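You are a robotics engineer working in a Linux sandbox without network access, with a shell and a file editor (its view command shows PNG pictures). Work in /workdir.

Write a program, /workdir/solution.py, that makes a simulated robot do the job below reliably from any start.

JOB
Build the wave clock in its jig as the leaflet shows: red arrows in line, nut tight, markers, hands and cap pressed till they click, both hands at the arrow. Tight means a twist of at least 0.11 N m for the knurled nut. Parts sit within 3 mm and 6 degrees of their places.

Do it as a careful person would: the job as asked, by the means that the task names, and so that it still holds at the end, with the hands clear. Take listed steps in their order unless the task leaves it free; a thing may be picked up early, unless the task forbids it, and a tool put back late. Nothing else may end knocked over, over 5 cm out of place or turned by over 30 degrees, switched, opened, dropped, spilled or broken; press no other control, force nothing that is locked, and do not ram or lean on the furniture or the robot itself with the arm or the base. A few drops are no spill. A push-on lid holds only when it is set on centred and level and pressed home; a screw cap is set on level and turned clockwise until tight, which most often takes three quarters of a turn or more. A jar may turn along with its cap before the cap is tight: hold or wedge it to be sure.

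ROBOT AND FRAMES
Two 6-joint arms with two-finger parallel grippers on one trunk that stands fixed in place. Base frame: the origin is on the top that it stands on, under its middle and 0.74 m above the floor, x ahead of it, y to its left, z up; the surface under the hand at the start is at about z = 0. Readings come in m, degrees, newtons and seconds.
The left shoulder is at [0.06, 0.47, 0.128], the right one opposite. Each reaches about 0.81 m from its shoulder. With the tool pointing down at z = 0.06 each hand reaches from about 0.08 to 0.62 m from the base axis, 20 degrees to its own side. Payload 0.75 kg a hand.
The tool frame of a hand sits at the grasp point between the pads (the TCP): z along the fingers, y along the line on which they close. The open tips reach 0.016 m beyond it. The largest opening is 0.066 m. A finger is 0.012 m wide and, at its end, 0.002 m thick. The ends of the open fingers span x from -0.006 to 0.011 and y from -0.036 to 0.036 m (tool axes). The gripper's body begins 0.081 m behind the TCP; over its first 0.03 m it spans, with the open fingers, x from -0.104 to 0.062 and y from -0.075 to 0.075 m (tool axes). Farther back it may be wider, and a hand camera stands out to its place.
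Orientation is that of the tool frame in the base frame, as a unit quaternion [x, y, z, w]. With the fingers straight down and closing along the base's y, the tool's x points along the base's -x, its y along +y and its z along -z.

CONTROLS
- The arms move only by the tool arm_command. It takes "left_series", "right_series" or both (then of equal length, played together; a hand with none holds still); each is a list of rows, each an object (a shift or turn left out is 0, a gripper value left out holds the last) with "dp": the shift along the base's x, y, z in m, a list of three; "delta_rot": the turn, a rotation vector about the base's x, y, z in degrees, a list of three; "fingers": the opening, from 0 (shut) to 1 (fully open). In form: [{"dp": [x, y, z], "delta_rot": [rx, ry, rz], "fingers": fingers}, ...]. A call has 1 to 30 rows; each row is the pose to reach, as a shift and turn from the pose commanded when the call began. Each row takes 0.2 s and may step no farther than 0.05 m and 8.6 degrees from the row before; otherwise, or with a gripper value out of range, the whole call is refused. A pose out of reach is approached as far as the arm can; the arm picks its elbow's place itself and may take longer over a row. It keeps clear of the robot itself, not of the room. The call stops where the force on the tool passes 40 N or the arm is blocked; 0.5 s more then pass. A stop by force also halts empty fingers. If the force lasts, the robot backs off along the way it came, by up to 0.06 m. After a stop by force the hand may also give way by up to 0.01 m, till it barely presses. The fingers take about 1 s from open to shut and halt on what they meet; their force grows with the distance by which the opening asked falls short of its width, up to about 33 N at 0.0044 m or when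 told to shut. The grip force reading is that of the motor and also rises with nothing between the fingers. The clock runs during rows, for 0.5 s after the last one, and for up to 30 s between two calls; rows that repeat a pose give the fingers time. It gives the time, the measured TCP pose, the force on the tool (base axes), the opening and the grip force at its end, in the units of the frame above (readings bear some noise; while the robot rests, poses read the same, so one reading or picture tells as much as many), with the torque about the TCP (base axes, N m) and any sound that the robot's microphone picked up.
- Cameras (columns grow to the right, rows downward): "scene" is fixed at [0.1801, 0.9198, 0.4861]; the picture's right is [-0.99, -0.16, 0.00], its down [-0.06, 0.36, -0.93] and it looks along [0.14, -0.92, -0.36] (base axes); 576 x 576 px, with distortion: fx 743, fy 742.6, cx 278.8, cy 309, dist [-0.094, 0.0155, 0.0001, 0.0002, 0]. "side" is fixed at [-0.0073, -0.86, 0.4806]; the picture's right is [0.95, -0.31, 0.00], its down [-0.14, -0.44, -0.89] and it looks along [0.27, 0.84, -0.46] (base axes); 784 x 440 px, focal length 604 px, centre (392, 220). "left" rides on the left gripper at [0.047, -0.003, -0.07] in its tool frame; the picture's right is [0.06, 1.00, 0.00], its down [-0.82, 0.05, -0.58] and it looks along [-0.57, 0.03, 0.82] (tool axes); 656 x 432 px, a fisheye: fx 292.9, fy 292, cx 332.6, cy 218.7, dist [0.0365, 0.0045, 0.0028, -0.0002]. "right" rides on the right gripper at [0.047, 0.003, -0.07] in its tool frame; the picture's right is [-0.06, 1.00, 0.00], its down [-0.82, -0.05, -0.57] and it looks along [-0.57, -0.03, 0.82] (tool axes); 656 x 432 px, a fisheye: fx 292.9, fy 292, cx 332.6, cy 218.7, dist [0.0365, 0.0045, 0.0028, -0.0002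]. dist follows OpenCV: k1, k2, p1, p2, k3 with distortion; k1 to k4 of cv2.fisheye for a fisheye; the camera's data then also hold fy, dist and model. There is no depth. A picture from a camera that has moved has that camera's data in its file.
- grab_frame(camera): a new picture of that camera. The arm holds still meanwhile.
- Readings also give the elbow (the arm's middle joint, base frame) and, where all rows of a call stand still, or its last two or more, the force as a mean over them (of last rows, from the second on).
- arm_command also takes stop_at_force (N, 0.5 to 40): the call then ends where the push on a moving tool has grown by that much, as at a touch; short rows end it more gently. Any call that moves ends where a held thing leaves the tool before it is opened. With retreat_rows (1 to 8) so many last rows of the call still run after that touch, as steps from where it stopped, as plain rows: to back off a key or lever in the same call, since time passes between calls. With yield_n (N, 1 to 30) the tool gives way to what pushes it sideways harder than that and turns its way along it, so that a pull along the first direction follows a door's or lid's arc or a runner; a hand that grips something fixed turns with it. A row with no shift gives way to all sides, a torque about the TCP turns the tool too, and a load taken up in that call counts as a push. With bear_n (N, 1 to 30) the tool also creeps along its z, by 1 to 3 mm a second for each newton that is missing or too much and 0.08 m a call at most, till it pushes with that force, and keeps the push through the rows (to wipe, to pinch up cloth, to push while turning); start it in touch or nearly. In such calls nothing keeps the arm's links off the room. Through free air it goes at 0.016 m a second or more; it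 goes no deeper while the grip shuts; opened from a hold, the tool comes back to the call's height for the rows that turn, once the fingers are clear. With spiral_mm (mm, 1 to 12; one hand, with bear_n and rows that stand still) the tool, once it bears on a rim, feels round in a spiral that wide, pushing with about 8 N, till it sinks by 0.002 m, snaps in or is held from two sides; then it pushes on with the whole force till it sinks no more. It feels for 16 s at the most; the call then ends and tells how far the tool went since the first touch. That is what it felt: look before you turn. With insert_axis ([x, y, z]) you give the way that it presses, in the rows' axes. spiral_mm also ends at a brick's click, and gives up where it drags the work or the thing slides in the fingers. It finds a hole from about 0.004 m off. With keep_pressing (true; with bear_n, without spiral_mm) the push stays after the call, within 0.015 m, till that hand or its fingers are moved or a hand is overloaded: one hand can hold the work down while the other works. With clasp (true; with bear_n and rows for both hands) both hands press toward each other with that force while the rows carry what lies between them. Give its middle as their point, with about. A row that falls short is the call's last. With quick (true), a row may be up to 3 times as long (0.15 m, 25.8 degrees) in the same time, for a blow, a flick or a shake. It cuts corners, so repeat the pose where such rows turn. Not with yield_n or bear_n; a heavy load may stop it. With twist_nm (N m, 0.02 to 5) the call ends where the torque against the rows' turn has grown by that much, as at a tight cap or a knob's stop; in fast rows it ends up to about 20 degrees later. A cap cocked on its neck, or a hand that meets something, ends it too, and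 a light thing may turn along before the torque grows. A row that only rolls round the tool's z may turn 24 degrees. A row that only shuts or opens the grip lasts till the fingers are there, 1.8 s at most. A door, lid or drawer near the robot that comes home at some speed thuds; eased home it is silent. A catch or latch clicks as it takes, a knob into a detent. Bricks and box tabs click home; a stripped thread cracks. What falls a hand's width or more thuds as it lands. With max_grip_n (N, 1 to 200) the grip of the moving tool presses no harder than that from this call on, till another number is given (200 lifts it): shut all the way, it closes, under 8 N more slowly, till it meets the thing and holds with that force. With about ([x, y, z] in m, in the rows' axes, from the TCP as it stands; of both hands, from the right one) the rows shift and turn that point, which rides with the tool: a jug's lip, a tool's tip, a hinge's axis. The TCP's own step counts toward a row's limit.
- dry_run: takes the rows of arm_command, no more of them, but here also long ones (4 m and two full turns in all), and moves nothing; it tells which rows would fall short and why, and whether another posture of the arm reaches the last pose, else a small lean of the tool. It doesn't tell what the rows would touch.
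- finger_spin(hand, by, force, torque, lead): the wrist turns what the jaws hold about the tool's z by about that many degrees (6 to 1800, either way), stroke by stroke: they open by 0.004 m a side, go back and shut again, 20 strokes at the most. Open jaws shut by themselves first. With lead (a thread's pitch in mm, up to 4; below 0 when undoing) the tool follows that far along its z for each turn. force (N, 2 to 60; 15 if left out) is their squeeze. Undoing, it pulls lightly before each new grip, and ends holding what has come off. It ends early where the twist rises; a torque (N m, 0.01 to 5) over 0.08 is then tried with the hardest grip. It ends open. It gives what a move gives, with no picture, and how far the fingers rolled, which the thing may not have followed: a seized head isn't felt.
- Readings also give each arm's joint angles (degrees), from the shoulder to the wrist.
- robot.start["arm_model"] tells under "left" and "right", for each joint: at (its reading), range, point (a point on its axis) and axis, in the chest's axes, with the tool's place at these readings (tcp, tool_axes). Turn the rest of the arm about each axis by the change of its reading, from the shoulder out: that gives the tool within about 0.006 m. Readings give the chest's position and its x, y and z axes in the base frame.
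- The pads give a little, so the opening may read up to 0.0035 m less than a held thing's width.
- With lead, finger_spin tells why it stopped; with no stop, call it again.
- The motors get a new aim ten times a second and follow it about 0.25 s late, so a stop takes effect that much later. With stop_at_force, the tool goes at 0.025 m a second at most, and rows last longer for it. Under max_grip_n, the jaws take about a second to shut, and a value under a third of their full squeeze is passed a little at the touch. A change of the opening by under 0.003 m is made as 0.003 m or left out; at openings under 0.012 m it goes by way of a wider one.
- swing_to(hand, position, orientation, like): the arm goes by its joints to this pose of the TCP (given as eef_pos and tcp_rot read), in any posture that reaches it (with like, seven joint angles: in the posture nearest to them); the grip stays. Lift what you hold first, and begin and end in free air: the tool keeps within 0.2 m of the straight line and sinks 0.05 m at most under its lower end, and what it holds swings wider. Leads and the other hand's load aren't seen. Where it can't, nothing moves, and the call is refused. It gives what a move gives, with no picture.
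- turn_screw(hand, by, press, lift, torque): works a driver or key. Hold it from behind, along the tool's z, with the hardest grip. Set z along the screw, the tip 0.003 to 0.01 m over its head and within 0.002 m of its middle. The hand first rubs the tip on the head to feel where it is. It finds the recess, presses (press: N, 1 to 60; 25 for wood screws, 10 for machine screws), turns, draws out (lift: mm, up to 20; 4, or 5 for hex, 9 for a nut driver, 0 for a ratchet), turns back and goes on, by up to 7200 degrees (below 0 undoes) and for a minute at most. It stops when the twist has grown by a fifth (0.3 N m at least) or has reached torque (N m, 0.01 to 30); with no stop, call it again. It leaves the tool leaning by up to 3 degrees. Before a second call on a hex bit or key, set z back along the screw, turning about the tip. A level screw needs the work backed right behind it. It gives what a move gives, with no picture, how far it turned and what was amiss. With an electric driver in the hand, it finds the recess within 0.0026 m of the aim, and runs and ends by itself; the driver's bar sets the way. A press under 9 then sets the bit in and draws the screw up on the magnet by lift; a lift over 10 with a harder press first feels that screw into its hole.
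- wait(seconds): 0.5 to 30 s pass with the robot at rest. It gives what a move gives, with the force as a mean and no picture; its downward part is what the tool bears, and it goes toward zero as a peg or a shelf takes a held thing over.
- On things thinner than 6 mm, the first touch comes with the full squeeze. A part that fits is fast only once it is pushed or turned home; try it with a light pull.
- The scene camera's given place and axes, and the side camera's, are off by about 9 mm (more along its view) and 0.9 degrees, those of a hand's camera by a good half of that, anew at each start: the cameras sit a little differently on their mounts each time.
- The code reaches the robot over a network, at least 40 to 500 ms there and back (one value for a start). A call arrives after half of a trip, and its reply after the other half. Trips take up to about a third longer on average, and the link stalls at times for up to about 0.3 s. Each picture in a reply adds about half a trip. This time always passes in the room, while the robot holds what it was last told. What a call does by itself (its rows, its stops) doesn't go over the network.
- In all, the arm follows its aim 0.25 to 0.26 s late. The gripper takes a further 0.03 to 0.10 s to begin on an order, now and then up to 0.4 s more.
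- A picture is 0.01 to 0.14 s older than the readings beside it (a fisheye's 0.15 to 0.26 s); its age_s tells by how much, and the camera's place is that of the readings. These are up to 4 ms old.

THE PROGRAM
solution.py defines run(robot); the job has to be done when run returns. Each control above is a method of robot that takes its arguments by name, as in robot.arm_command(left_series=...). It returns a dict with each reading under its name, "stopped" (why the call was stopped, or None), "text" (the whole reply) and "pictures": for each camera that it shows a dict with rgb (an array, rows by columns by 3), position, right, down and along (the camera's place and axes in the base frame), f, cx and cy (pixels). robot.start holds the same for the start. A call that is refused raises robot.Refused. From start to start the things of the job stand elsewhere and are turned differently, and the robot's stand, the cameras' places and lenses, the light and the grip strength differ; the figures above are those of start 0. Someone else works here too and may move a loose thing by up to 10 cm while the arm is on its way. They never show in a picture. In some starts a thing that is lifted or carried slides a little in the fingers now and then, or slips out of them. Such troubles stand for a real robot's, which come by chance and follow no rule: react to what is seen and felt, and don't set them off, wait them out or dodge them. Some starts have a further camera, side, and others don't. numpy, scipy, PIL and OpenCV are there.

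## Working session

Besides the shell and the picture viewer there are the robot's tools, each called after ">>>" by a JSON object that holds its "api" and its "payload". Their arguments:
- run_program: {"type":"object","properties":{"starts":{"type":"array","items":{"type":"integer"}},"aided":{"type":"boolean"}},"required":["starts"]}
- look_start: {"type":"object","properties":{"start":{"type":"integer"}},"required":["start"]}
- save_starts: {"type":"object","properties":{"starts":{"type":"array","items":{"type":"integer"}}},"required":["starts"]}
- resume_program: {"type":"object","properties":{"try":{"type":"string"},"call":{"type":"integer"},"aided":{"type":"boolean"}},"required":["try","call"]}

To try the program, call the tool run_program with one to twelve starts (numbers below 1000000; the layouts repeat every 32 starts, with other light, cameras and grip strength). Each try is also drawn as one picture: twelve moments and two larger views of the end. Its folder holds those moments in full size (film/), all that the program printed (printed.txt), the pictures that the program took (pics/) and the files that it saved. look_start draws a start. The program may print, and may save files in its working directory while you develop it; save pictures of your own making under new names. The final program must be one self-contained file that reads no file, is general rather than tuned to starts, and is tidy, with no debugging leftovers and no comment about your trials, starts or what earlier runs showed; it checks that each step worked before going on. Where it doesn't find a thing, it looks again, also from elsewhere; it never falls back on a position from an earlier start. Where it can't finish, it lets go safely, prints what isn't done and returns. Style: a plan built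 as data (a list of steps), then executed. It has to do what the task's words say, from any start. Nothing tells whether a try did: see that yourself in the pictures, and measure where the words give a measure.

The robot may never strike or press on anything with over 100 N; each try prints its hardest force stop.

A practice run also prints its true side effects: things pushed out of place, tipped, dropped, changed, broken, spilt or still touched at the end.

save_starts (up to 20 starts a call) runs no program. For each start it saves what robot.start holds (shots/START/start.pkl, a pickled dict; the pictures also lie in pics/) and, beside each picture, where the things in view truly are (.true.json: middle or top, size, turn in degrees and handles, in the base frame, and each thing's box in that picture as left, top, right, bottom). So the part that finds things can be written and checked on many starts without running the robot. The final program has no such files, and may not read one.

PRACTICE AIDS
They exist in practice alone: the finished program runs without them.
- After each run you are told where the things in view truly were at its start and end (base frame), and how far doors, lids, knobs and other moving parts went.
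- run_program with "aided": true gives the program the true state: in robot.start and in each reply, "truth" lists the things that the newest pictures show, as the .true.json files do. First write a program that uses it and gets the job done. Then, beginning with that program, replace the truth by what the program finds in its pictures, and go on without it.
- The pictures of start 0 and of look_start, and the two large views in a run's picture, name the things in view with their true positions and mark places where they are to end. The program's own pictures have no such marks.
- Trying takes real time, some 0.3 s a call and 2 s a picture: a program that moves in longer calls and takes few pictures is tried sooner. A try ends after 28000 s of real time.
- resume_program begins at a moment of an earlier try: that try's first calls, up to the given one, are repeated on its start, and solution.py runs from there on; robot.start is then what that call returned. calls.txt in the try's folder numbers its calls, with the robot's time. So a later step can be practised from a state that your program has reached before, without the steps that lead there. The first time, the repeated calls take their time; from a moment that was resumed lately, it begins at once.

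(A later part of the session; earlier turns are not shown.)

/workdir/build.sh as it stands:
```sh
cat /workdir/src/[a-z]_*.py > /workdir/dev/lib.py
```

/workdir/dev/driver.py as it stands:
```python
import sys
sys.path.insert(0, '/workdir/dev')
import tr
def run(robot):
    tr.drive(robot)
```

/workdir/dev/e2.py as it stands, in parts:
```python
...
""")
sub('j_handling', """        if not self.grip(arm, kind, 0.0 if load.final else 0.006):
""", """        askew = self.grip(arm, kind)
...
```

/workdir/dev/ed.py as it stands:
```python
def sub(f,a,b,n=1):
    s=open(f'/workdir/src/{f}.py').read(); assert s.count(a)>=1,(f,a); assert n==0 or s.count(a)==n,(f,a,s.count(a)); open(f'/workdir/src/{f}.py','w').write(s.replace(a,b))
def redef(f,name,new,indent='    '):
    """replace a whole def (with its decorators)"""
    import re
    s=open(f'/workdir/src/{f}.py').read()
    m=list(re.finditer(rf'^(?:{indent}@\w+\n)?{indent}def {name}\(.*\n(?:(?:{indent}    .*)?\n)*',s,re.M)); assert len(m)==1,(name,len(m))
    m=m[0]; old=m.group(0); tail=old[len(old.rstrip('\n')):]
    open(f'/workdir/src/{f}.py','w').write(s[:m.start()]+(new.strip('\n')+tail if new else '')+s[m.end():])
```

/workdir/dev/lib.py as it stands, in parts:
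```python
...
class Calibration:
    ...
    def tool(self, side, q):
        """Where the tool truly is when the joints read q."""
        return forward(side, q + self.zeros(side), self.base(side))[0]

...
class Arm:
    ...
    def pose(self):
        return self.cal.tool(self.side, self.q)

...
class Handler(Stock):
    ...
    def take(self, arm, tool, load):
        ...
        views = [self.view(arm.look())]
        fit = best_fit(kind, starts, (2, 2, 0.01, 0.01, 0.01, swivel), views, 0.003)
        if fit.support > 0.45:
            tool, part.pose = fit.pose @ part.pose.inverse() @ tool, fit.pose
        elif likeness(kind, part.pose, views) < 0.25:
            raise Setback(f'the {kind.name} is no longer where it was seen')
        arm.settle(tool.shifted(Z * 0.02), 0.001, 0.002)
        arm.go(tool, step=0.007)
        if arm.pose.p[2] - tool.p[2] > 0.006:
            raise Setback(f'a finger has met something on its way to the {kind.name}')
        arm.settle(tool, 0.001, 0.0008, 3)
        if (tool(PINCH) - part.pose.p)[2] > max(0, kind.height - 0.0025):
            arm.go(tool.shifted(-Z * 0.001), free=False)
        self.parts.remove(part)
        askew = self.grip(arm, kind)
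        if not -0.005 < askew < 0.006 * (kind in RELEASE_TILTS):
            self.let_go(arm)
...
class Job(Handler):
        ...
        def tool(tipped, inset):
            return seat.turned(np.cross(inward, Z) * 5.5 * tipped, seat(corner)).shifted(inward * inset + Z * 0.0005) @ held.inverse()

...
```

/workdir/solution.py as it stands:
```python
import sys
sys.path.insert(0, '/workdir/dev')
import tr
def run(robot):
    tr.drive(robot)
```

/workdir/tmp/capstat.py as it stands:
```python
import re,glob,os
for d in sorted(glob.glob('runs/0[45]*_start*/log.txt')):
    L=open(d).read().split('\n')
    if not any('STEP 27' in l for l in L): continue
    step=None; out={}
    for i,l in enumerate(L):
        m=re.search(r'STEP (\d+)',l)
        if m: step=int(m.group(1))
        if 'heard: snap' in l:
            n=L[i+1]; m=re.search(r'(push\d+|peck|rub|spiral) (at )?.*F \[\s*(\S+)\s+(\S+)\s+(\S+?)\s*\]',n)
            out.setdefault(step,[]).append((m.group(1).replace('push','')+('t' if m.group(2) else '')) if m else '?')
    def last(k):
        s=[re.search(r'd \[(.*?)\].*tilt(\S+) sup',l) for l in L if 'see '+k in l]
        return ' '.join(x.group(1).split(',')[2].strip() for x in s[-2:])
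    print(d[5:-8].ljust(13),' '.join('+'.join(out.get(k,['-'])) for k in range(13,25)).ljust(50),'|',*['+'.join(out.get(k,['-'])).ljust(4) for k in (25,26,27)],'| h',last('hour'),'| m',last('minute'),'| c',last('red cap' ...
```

View /workdir/tmp/m.png

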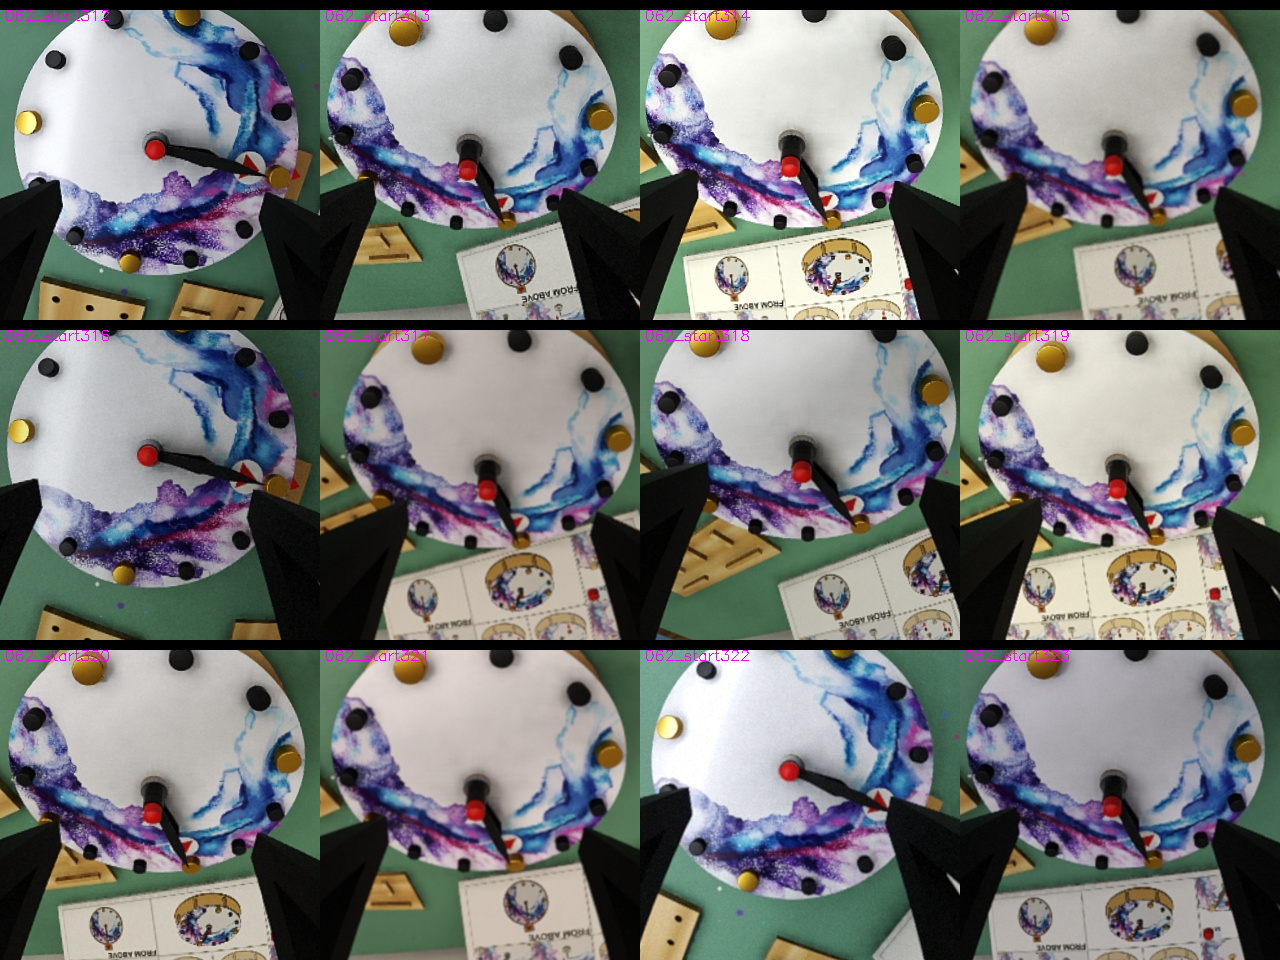

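```bash
cd /workdir; sed -i 's#runs/0\[45\]\*_start#runs/0[4-9]*_start#' tmp/capstat.py; python3 tmp/capstat.py | grep "^062"; awk '/^#458 /,/^#466 /' runs/062_start321/replies.txt | grep  "^#\|left_eef\|left_contact\|left_grip_w\|stopped\|short\|reach" | paste -sd' ' | sed 's/#/\n#/g' | cut -c1-250;  awk '/^#473 /,/^#483 /' runs/062_start321/replies.txt | grep  "^#\|left_eef\|left_contact\|left_grip_w\|stopped\|short\|reach" | paste -sd' ' | sed 's/#/\n#/g' | cut -c1-250
```

```text
062_start312  12 12 peck 12t 12 12t 12 12 12 12 peck 20          | 12   12   20   | h -0.1 | m 0.6 | c 0.5
062_start313  12 12 12 12 12 20 12 12 12 peck ? peck             | 20   12   20   | h 0.9 | m 0.4 | c 0.9
062_start314  12 12 12 peck 12 12 12 20 12 20 12 12              | 12   12   20   | h 0.5 | m 0.4 | c 0.7
062_start315  12 12 12 12 20 12 12 12 12 12 20 spiral            | 12   12   ?    | h 0.8 | m 1.1 | c 1.6 0.9
062_start316  12 12 12 12 12 12 12 12 12 12 12 12                | 12   12   20   | h 0.6 | m 0.2 | c 0.6
062_start317  12 12 12 12 12 12 20 12 12 12 12 12                | 12   12   12   | h 0.2 | m 0.3 | c 0.2
062_start318  12 12 12 20 12 20 20 12 12 12 12 12                | 20   rub  20   | h 0.5 | m 0.7 | c 0.4
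062_start319  12 20 20 spiral 12 12 12 20 12 peck 12 20          | 20   12   20   | h 0.3 | m 0.5 | c 0.4
062_start320  peck 12 12 12 12 12 20 20 12 12 12 12              | 12   12   20   | h 0.1 | m 0.7 | c 0.3
062_start321  12 peck 12 20 12 12 12 12 12 12 12 12              | 12   12   20   | h -0.2 | m 0.5 | c 0.4
062_start322  12 12 12 12 12 12 12 20 12 20 20 12                | 12   12   20   | h 0.6 | m 0.5 | c -0.3
062_start323  12 peck 12 12 20 12 12 20 12 12 12 12              | 20   12   20   | h 0.3 | m 0.3 | c 0.6

#458 arm_command {} [29] left_eef_pos: [0.0715, -0.203, 0.0404] left_contact_force: [-0.2, -4.1, 1.8] left_grip_width: 0.0315 
#460 arm_command {} [4] left_eef_pos: [0.0711, -0.2, 0.0314] left_contact_force: [-0.4, -7.4, -2.6] left_grip_width: 0.0315 
#461 arm_command {} [4] left_eef_pos: [0.0712, -0.1998, 0.0346] left_contact_force: [-0.3, 3.8, -2.5] left_grip_width: 0.0315 
#462 arm_command {} [4] left_eef_pos: [0.0711, -0.2002, 0.0317] left_contact_force: [0.8, -16.6, -1.1] left_grip_width: 0.0315 
#463 arm_command {} [4] left_eef_pos: [0.0708, -0.2005, 0.0372] left_contact_force: [1.0, -4.7, -2.0] left_grip_width: 0.0315 
#464 arm_command {} [8] left_eef_pos: [0.0711, -0.2014, 0.0243] left_contact_force: [-0.5, -2.6, 1.7] left_grip_width: 0.0315 
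#465 arm_command {} [3] left_eef_pos: [0.0714, -0.2014, 0.0235] left_contact_force: [0.0, -3.3, 0.1] left_grip_width: 0.0424 
#466 arm_command {} [9]

#473 arm_command {} [29] left_eef_pos: [0.0711, -0.2022, 0.0392] left_contact_force: [0.1, -8.1, 0.3] left_grip_width: 0.0304 
#475 arm_command {} [4] left_eef_pos: [0.0709, -0.2004, 0.0344] left_contact_force: [1.0, -15.6, -0.5] left_grip_width: 0.0304 
#476 arm_command {} [4] left_eef_pos: [0.0695, -0.1991, 0.0326] left_contact_force: [0.0, -14.4, -1.3] left_grip_width: 0.0304 
#477 arm_command {} [4] left_eef_pos: [0.0695, -0.2007, 0.039] left_contact_force: [-0.3, -14.3, -0.9] left_grip_width: 0.0304 
#478 arm_command {} [9] left_eef_pos: [0.069, -0.2004, 0.0196] left_contact_force: [-0.9, 1.8, -0.1] left_grip_width: 0.0304 
#479 arm_command {} [4] left_eef_pos: [0.0699, -0.1989, 0.0161] left_contact_force: [0.6, -6.3, 0.2] left_grip_width: 0.0304 
#480 arm_command {} [4] left_eef_pos: [0.0705, -0.2012, 0.0213] left_contact_force: [0.0, -0.5, -0.5] left_grip_width: 0.0304 
#481 arm_command {} [4] left_eef_pos: [0.0698, -0.1984, 0.0171] left_contact_force: [0.2, 6.9, -0.9] left_grip_width: 0.0304 
#482 arm_command {'max_grip_n': 200} [6] left_eef_pos: [0.0699, -0.1998, 0.0178] left_contact_force: [-0.4, 0.5, 0.7] left_grip_width: 0.0165 
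#483 arm_command {} [8]
```

```bash
cd /workdir; awk '/STEP 27/,0' runs/062_start315/log.txt | cut -c1-170; awk '/STEP 23/,/STEP 24/' runs/062_start313/log.txt | cut -c1-170; grep -n "did not lie" -B12 -A14 runs/062_start312/log.txt | cut -c1-230; cd dev; python3 - <<'E'
from ed import *
sub('j_handling','if arm.pose.p[2] - tool.p[2] > 0.006:','if arm.pose.p[2] - tool.p[2] > 0.005 and arm.force[2] > 9:')
E
```

```text
#893 STEP 27 red cap clicked on
#897   examine red cap 0.97 [340.8, -359.6, 0.0] yaw0.0 tilt0.0 d [-0.0, 0.3, 0.0]
#897   plan_move red cap [340.8, -359.6, 0.0] yaw0.0 tilt0.0 right gripyaw  lean 5/5 depth 2.5 to dial [350.7, 0.2, 80.1] yaw59.9 tilt0.0 q [ 22.   2. 132.  -2.  42.   6.
#899   fit take red cap d [0.2, 0.1, -0.0] [-0.  0.  0.] sup 0.98/55 -> [341.0, -359.5, 0.0] yaw0.0 tilt0.0
#902   take w 0.0111 cpu0.1
#904   fit measure_load red cap d [-0.0, -0.1, -0.3] [ 0. -0. -0.] sup 1.00/28 -> [-0.0, -0.1, -0.3]
#904   fit refit dial_shape d [0.4, -0.0, 0.4] [-0. -0.  0.] sup 0.66/69 -> [351.1, 0.2, 55.4] yaw-0.5 tilt0.0
#911     peck [-0.3, -0.1, 1.9] [ 0.1 -0.2 -0. ] F [-3.5 -6.5 -1.7] w 0.0111
#912     push12 [-0.2, 0.1, 1.7] [ 0.2 -0.1 -0.1] F [-0.8 -0.9 12.9] w 0.0111
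#913     push20 [-0.5, 0.2, 0.5] [ 0.1 -0.  -0.1] F [ 2.5  3.4 18.6] w 0.0111
#914     push26 [-0.5, -0.1, -0.7] [ 0.1  0.1 -0.2] F [ 4.5  8.6 29.7] w 0.0111
#915     push3 [-0.4, 0.1, -0.4] [-0.  -0.1 -0. ] F [1.4 2.9 3.5] w 0.0108
#916   fit measure_load red cap d [0.0, 0.0, 2.7] [-0.  0. -0.] sup 1.00/27 -> [0.0, 0.0, 2.7]
#916   let_go [350.6, 0.3, 82.4] yaw59.9 tilt0.1 miss [-0.5, 0.1, 2.3]
#923   fit refit dial_shape d [-0.1, -0.1, 0.3] [ 0.1 -0.   0. ] sup 0.81/221 -> [351.0, 0.1, 55.3] yaw-0.5 tilt0.1
#923   see red cap d [-0.1, 0.2, 1.6] [351.0, 0.4, 81.7] yaw-0.1 tilt0.1 sup 0.96/86 dial [351.0, 0.1, 55.0] yaw-0.5 tilt0.0 jig yaw 0.3 cpu0.4
#928     push12 at [350.1, -0.4, 92.3] F [-3.9 -5.5 10.5]
#929     push20 at [350.0, -0.4, 92.3] F [-1.7 -4.3 18.5]
#930     push26 at [350.0, -0.4, 92.2] F [ 1.9  5.1 29.1]
#931   NOTE right None ['heard: snap'] at [350.7, -0.4, 108.1] w 0.0
#931     push24s3 at [350.7, -0.3, 92.1] F [ 5.3  9.4 28.2]
#932     push0 at [350.8, 0.1, 92.4] F [0.9 2.  2.1]
#933   press height 1.0 cpu0.2
#937   fit refit dial_shape d [-0.2, -0.1, 0.5] [ 0. -0.  0.] sup 0.81/219 -> [350.8, 0.0, 55.5] yaw-0.5 tilt0.0
#937   see red cap d [-0.3, 0.2, 0.9] [350.7, 0.3, 81.0] yaw-0.1 tilt0.1 sup 0.95/84 dial [350.8, 0.0, 55.0] yaw-0.5 tilt0.0 jig yaw 0.3 cpu0.5
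#937 DONE 27 clock 2198.6
#937 STEP 28 clock looked over
#944   fit refit dial_shape d [0.5, 0.9, 0.2] [-0.1 -0.  -0. ] sup 0.84/480 -> [351.2, 1.0, 55.2] yaw-0.5 tilt0.1
#944   fit check_clock minute hand d [-0.4, -0.0, 0.3] [-0.1  0.2 -0. ] sup 0.52/198 -> [350.9, 0.9, 72.5] yaw-0.1 tilt0.2
#944   fit check_clock red cap d [-0.1, 0.2, 0.1] [-0. -0. -0.] sup 0.93/88 -> [351.1, 1.2, 80.2] yaw59.9 tilt0.0
#944 DONE 28 clock 2218.7
#659 STEP 23 marker clicked in at 10
#663   fit refit board_shape d [-0.1, -0.2, 0.0] [0. 0. 0.] sup 1.00/117 -> [287.4, -191.6, 0.0] yaw-90.4 tilt0.1
#663   examine small marker 0.95 [327.1, -251.9, 11.9] yaw0.0 tilt0.0 d [-0.1, -0.1, -0.0]
#663   plan_move small marker [327.1, -251.9, 11.9] yaw0.0 tilt0.0 dial NONE cpu0.1
#663   plan_move small marker [327.1, -251.9, 11.9] yaw0.0 tilt0.0 right gripyaw  lean 0/0 depth 3.5 to table [115.0, -75.0, 6.3] yaw75.0 tilt0.0 q [ 39.  10. 118.   1.  
#665   fit take small marker d [-0.2, 0.1, -0.0] [ 0. -0.  0.] sup 0.97/65 -> [326.9, -251.8, 11.9] yaw0.0 tilt0.0
#670   take w 0.0115 cpu0.1
#672   fit measure_load small marker d [0.5, -0.0, 0.4] [ 0.  -0.1 -0. ] sup 1.00/35 -> [0.5, -0.0, 0.4]
#674   let_go [115.4, -74.8, 6.8] yaw74.9 tilt0.3 miss [0.3, 0.1, 0.5]
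#681   examine small marker 0.80 [115.6, -75.3, 5.9] yaw0.0 tilt0.1 d [0.6, -0.3, -0.4]
#681   plan_move small marker [115.6, -75.3, 5.9] yaw0.0 tilt0.1 left gripyaw  lean 5/5 depth 3.5 to dial [398.4, 128.9, 55.0] yaw-47.1 tilt0.0 q [84. 43. 64. -0. 68. -4.
#684   fit take small marker d [0.1, 1.2, -0.0] [-0. -0.  0.] sup 1.00/60 -> [115.7, -74.2, 5.9] yaw0.0 tilt0.1
#688   take w 0.0115 cpu0.2
#690   fit measure_load small marker d [-0.1, 0.0, -0.2] [-0.  -0.1 -0. ] sup 1.00/27 -> [-0.1, 0.0, -0.2]
#690   fit refit dial_shape d [0.7, -0.1, 0.1] [ 0.  -0.   0.9] sup 0.60/30 -> [348.0, 47.3, 55.1] yaw-1.3 tilt0.0
#690   fit refit dial_shape d [0.8, 0.5, 0.0] [ 0.  -0.  -0.9] sup 0.26/12 -> [348.1, 47.9, 55.0] yaw-0.1 tilt0.0
#690   fit refit dial_shape d [0.8, 0.4, 0.0] [ 0.  -0.  -0.2] sup 0.18/9 -> [348.1, 47.7, 55.0] yaw-5.4 tilt0.0
#690   fit refit dial_shape d [0.9, 0.4, -0.0] [ 0.  -0.  -0.6] sup 0.18/9 -> [348.1, 47.7, 55.0] yaw3.3 tilt0.0
#690   fit refit dial_shape d [1.0, -0.2, -0.0] [ 0.  -0.   0.3] sup 0.23/13 -> [348.3, 47.1, 55.0] yaw-7.9 tilt0.0
#690   fit refit dial_shape d [0.8, 1.2, -0.0] [-0.  -0.  -0.2] sup 0.22/11 -> [348.0, 48.5, 55.0] yaw6.6 tilt0.0
#690   fit refit dial_shape d [0.7, 0.8, 0.0] [ 0.  -0.  -1.4] sup 0.17/10 -> [347.9, 48.2, 55.0] yaw-12.5 tilt0.0
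#693     peck [-0.5, 0.7, 2.0] [-0.1 -0.1  0. ] F [0.6 0.  2.5] w 0.0115
#694     push12 [-0.8, 1.1, 0.9] [-0.1 -0.1  0. ] F [ 3.7 -3.4 12.4] w 0.0115
#695     push20 [-0.8, 1.1, 0.9] [-0.1 -0.1  0. ] F [-2.1  2.  18.5] w 0.0115
#696     push26 [-0.7, 1.1, 0.8] [-0.1  0.   0. ] F [ 4.2 -3.8 28.5] w 0.0115
#697     push3 [-0.9, 1.1, 1.1] [-0.  0.  0.] F [-1.5  3.   0.7] w 0.0115
#698   fit measure_load small marker d [-0.0, -0.0, -0.1] [ 0. -0.  0.] sup 0.89/24 -> [-0.0, -0.0, -0.1]
#698   let_go [396.9, 130.7, 56.0] yaw-46.2 tilt0.1 miss [-1.0, 1.1, 1.0]
#699   NOTE left None ['heard: snap'] at [398.2, 129.2, 72.2] w 0.0164
#701 DONE 23 clock 1591.0
#701 STEP 24 marker clicked in at 11
258-#603   fit refit board_shape d [0.0, -0.6, 0.0] [-0.  -0.  -0.5] sup 0.03/1 -> [215.5, -208.5, 0.0] yaw-86.8 tilt0.0
259-#603   fit refit board_shape d [0.1, 1.0, -0.0] [0.  0.  0.3] sup 0.07/2 -> [215.6, -207.0, -0.0] yaw-98.0 tilt0.0
260-#603   fit refit board_shape d [0.0, -0.2, 0.0] [-0.  -0.  -0.1] sup 0.03/1 -> [215.5, -208.1, 0.0] yaw-83.4 tilt0.0
261-#603   fit refit board_shape d [0.2, 0.9, -0.0] [0.  0.  0.2] sup 0.04/1 -> [215.7, -207.1, -0.0] yaw-101.1 tilt0.0
262-#606   let_go [173.3, -266.2, 13.9] yaw87.7 tilt0.2 miss [0.1, 0.1, 0.5]
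263-#613   fit refit board_shape d [0.3, 0.2, -0.0] [-0. -0. -0.] sup 0.88/103 -> [215.8, -207.7, -0.0] yaw-92.3 tilt0.0
264-#613   examine small marker 0.96 [213.3, -267.9, 12.0] yaw-0.0 tilt0.0 d [0.1, 0.2, 0.1]
265-#613   examine small marker 0.52 [173.7, -256.7, 17.3] yaw-89.3 tilt53.0 d [0.5, 9.6, 3.8]
266-#613   plan_move small marker [173.7, -256.7, 17.3] yaw-89.3 tilt53.0 right gripyaw  lean 23/30 depth 1.5 to dial [334.9, -2.8, 55.0] yaw164.5 tilt0.0 q [ 45. -18. 153.  36.  35. -67.] [ 69.  40.  65. -27.  78. -83.] cpu0.8
267-#615   fit take small marker d [-1.6, 0.1, 0.0] [-0.  -0.  -0.8] sup 0.44/24 -> [172.1, -256.5, 17.3] yaw-90.1 tilt53.0
268-#626   fit measure_load small marker d [0.1, -0.1, -1.2] [ 0.  -0.2 -0. ] sup 0.45/15 -> [0.1, -0.1, -1.2]
269-#628   let_go [114.9, -75.1, 6.6] yaw-15.1 tilt0.2 miss [-0.1, -0.1, 0.3]
270:#631 PRINT Setback: the small marker did not lie as it seemed to.
271-#631 RECOVER
272-#637   fit refit board_shape d [-0.4, -0.3, 0.1] [-0.  0.  0.] sup 0.89/87 -> [215.4, -208.0, 0.1] yaw-92.3 tilt0.0
273-#637   examine small marker 0.96 [257.8, -149.7, 11.9] yaw0.0 tilt0.0 d [-0.2, -0.2, -0.1]
274-#637   examine small marker 0.96 [256.1, -189.7, 11.9] yaw-0.0 tilt0.0 d [-0.3, -0.2, -0.1]
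275-#637   plan_move small marker [257.8, -149.7, 11.9] yaw0.0 tilt0.0 right gripyaw  lean 5/5 depth 3.5 to dial [334.9, -2.8, 55.0] yaw59.5 tilt0.0 q [ 56.  13. 114.   5.  51.  -0.] [57. 39. 61.  5. 78.  2.] cpu1.8
276-#639   fit take small marker d [0.1, 0.2, 0.0] [-0.  0.  0.] sup 1.00/56 -> [257.9, -149.5, 11.9] yaw0.0 tilt0.0
277-#642   take w 0.0114 cpu0.1
278-#644   fit measure_load small marker d [0.0, -0.0, 0.3] [ 0. -0. -0.] sup 1.00/25 -> [0.0, -0.0, 0.3]
279-#644   fit refit dial_shape d [0.0, -0.0, 0.4] [ 0.  -0.   0.1] sup 0.87/68 -> [252.0, 46.0, 55.4] yaw-0.4 tilt0.0
280-#650     peck [-0.7, -1.1, 1.9] [0.  0.1 0.1] F [-3.1 -4.1 -1.6] w 0.0114
281-#651   NOTE right None ['heard: snap'] at [335.0, -2.4, 73.0] w 0.0114
282-#651     push12 [-0.7, -0.9, 0.5] [ 0.1 -0.2  0.2] F [ 2.8  5.1 11.9] w 0.0114
283-#652     push3 [-0.8, -1.0, 0.6] [ 0.1 -0.1  0.2] F [-3.5 -4.5 -3.5] w 0.0114
284-#652   let_go [334.2, -3.7, 55.6] yaw59.8 tilt0.1 miss [-0.8, -1.0, 0.6]
```

```bash
cd /workdir; sh build.sh; python3 -c "import sys; sys.path.insert(0,'dev'); import lib; print('ok')"; cp dev/lib.py tmp/solution_ctx16b.py; cp dev/driver.py solution.py; df -h /workdir | tail -1
```

```text
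ok
/dev/vda        252G   16G   66G  19% /
```

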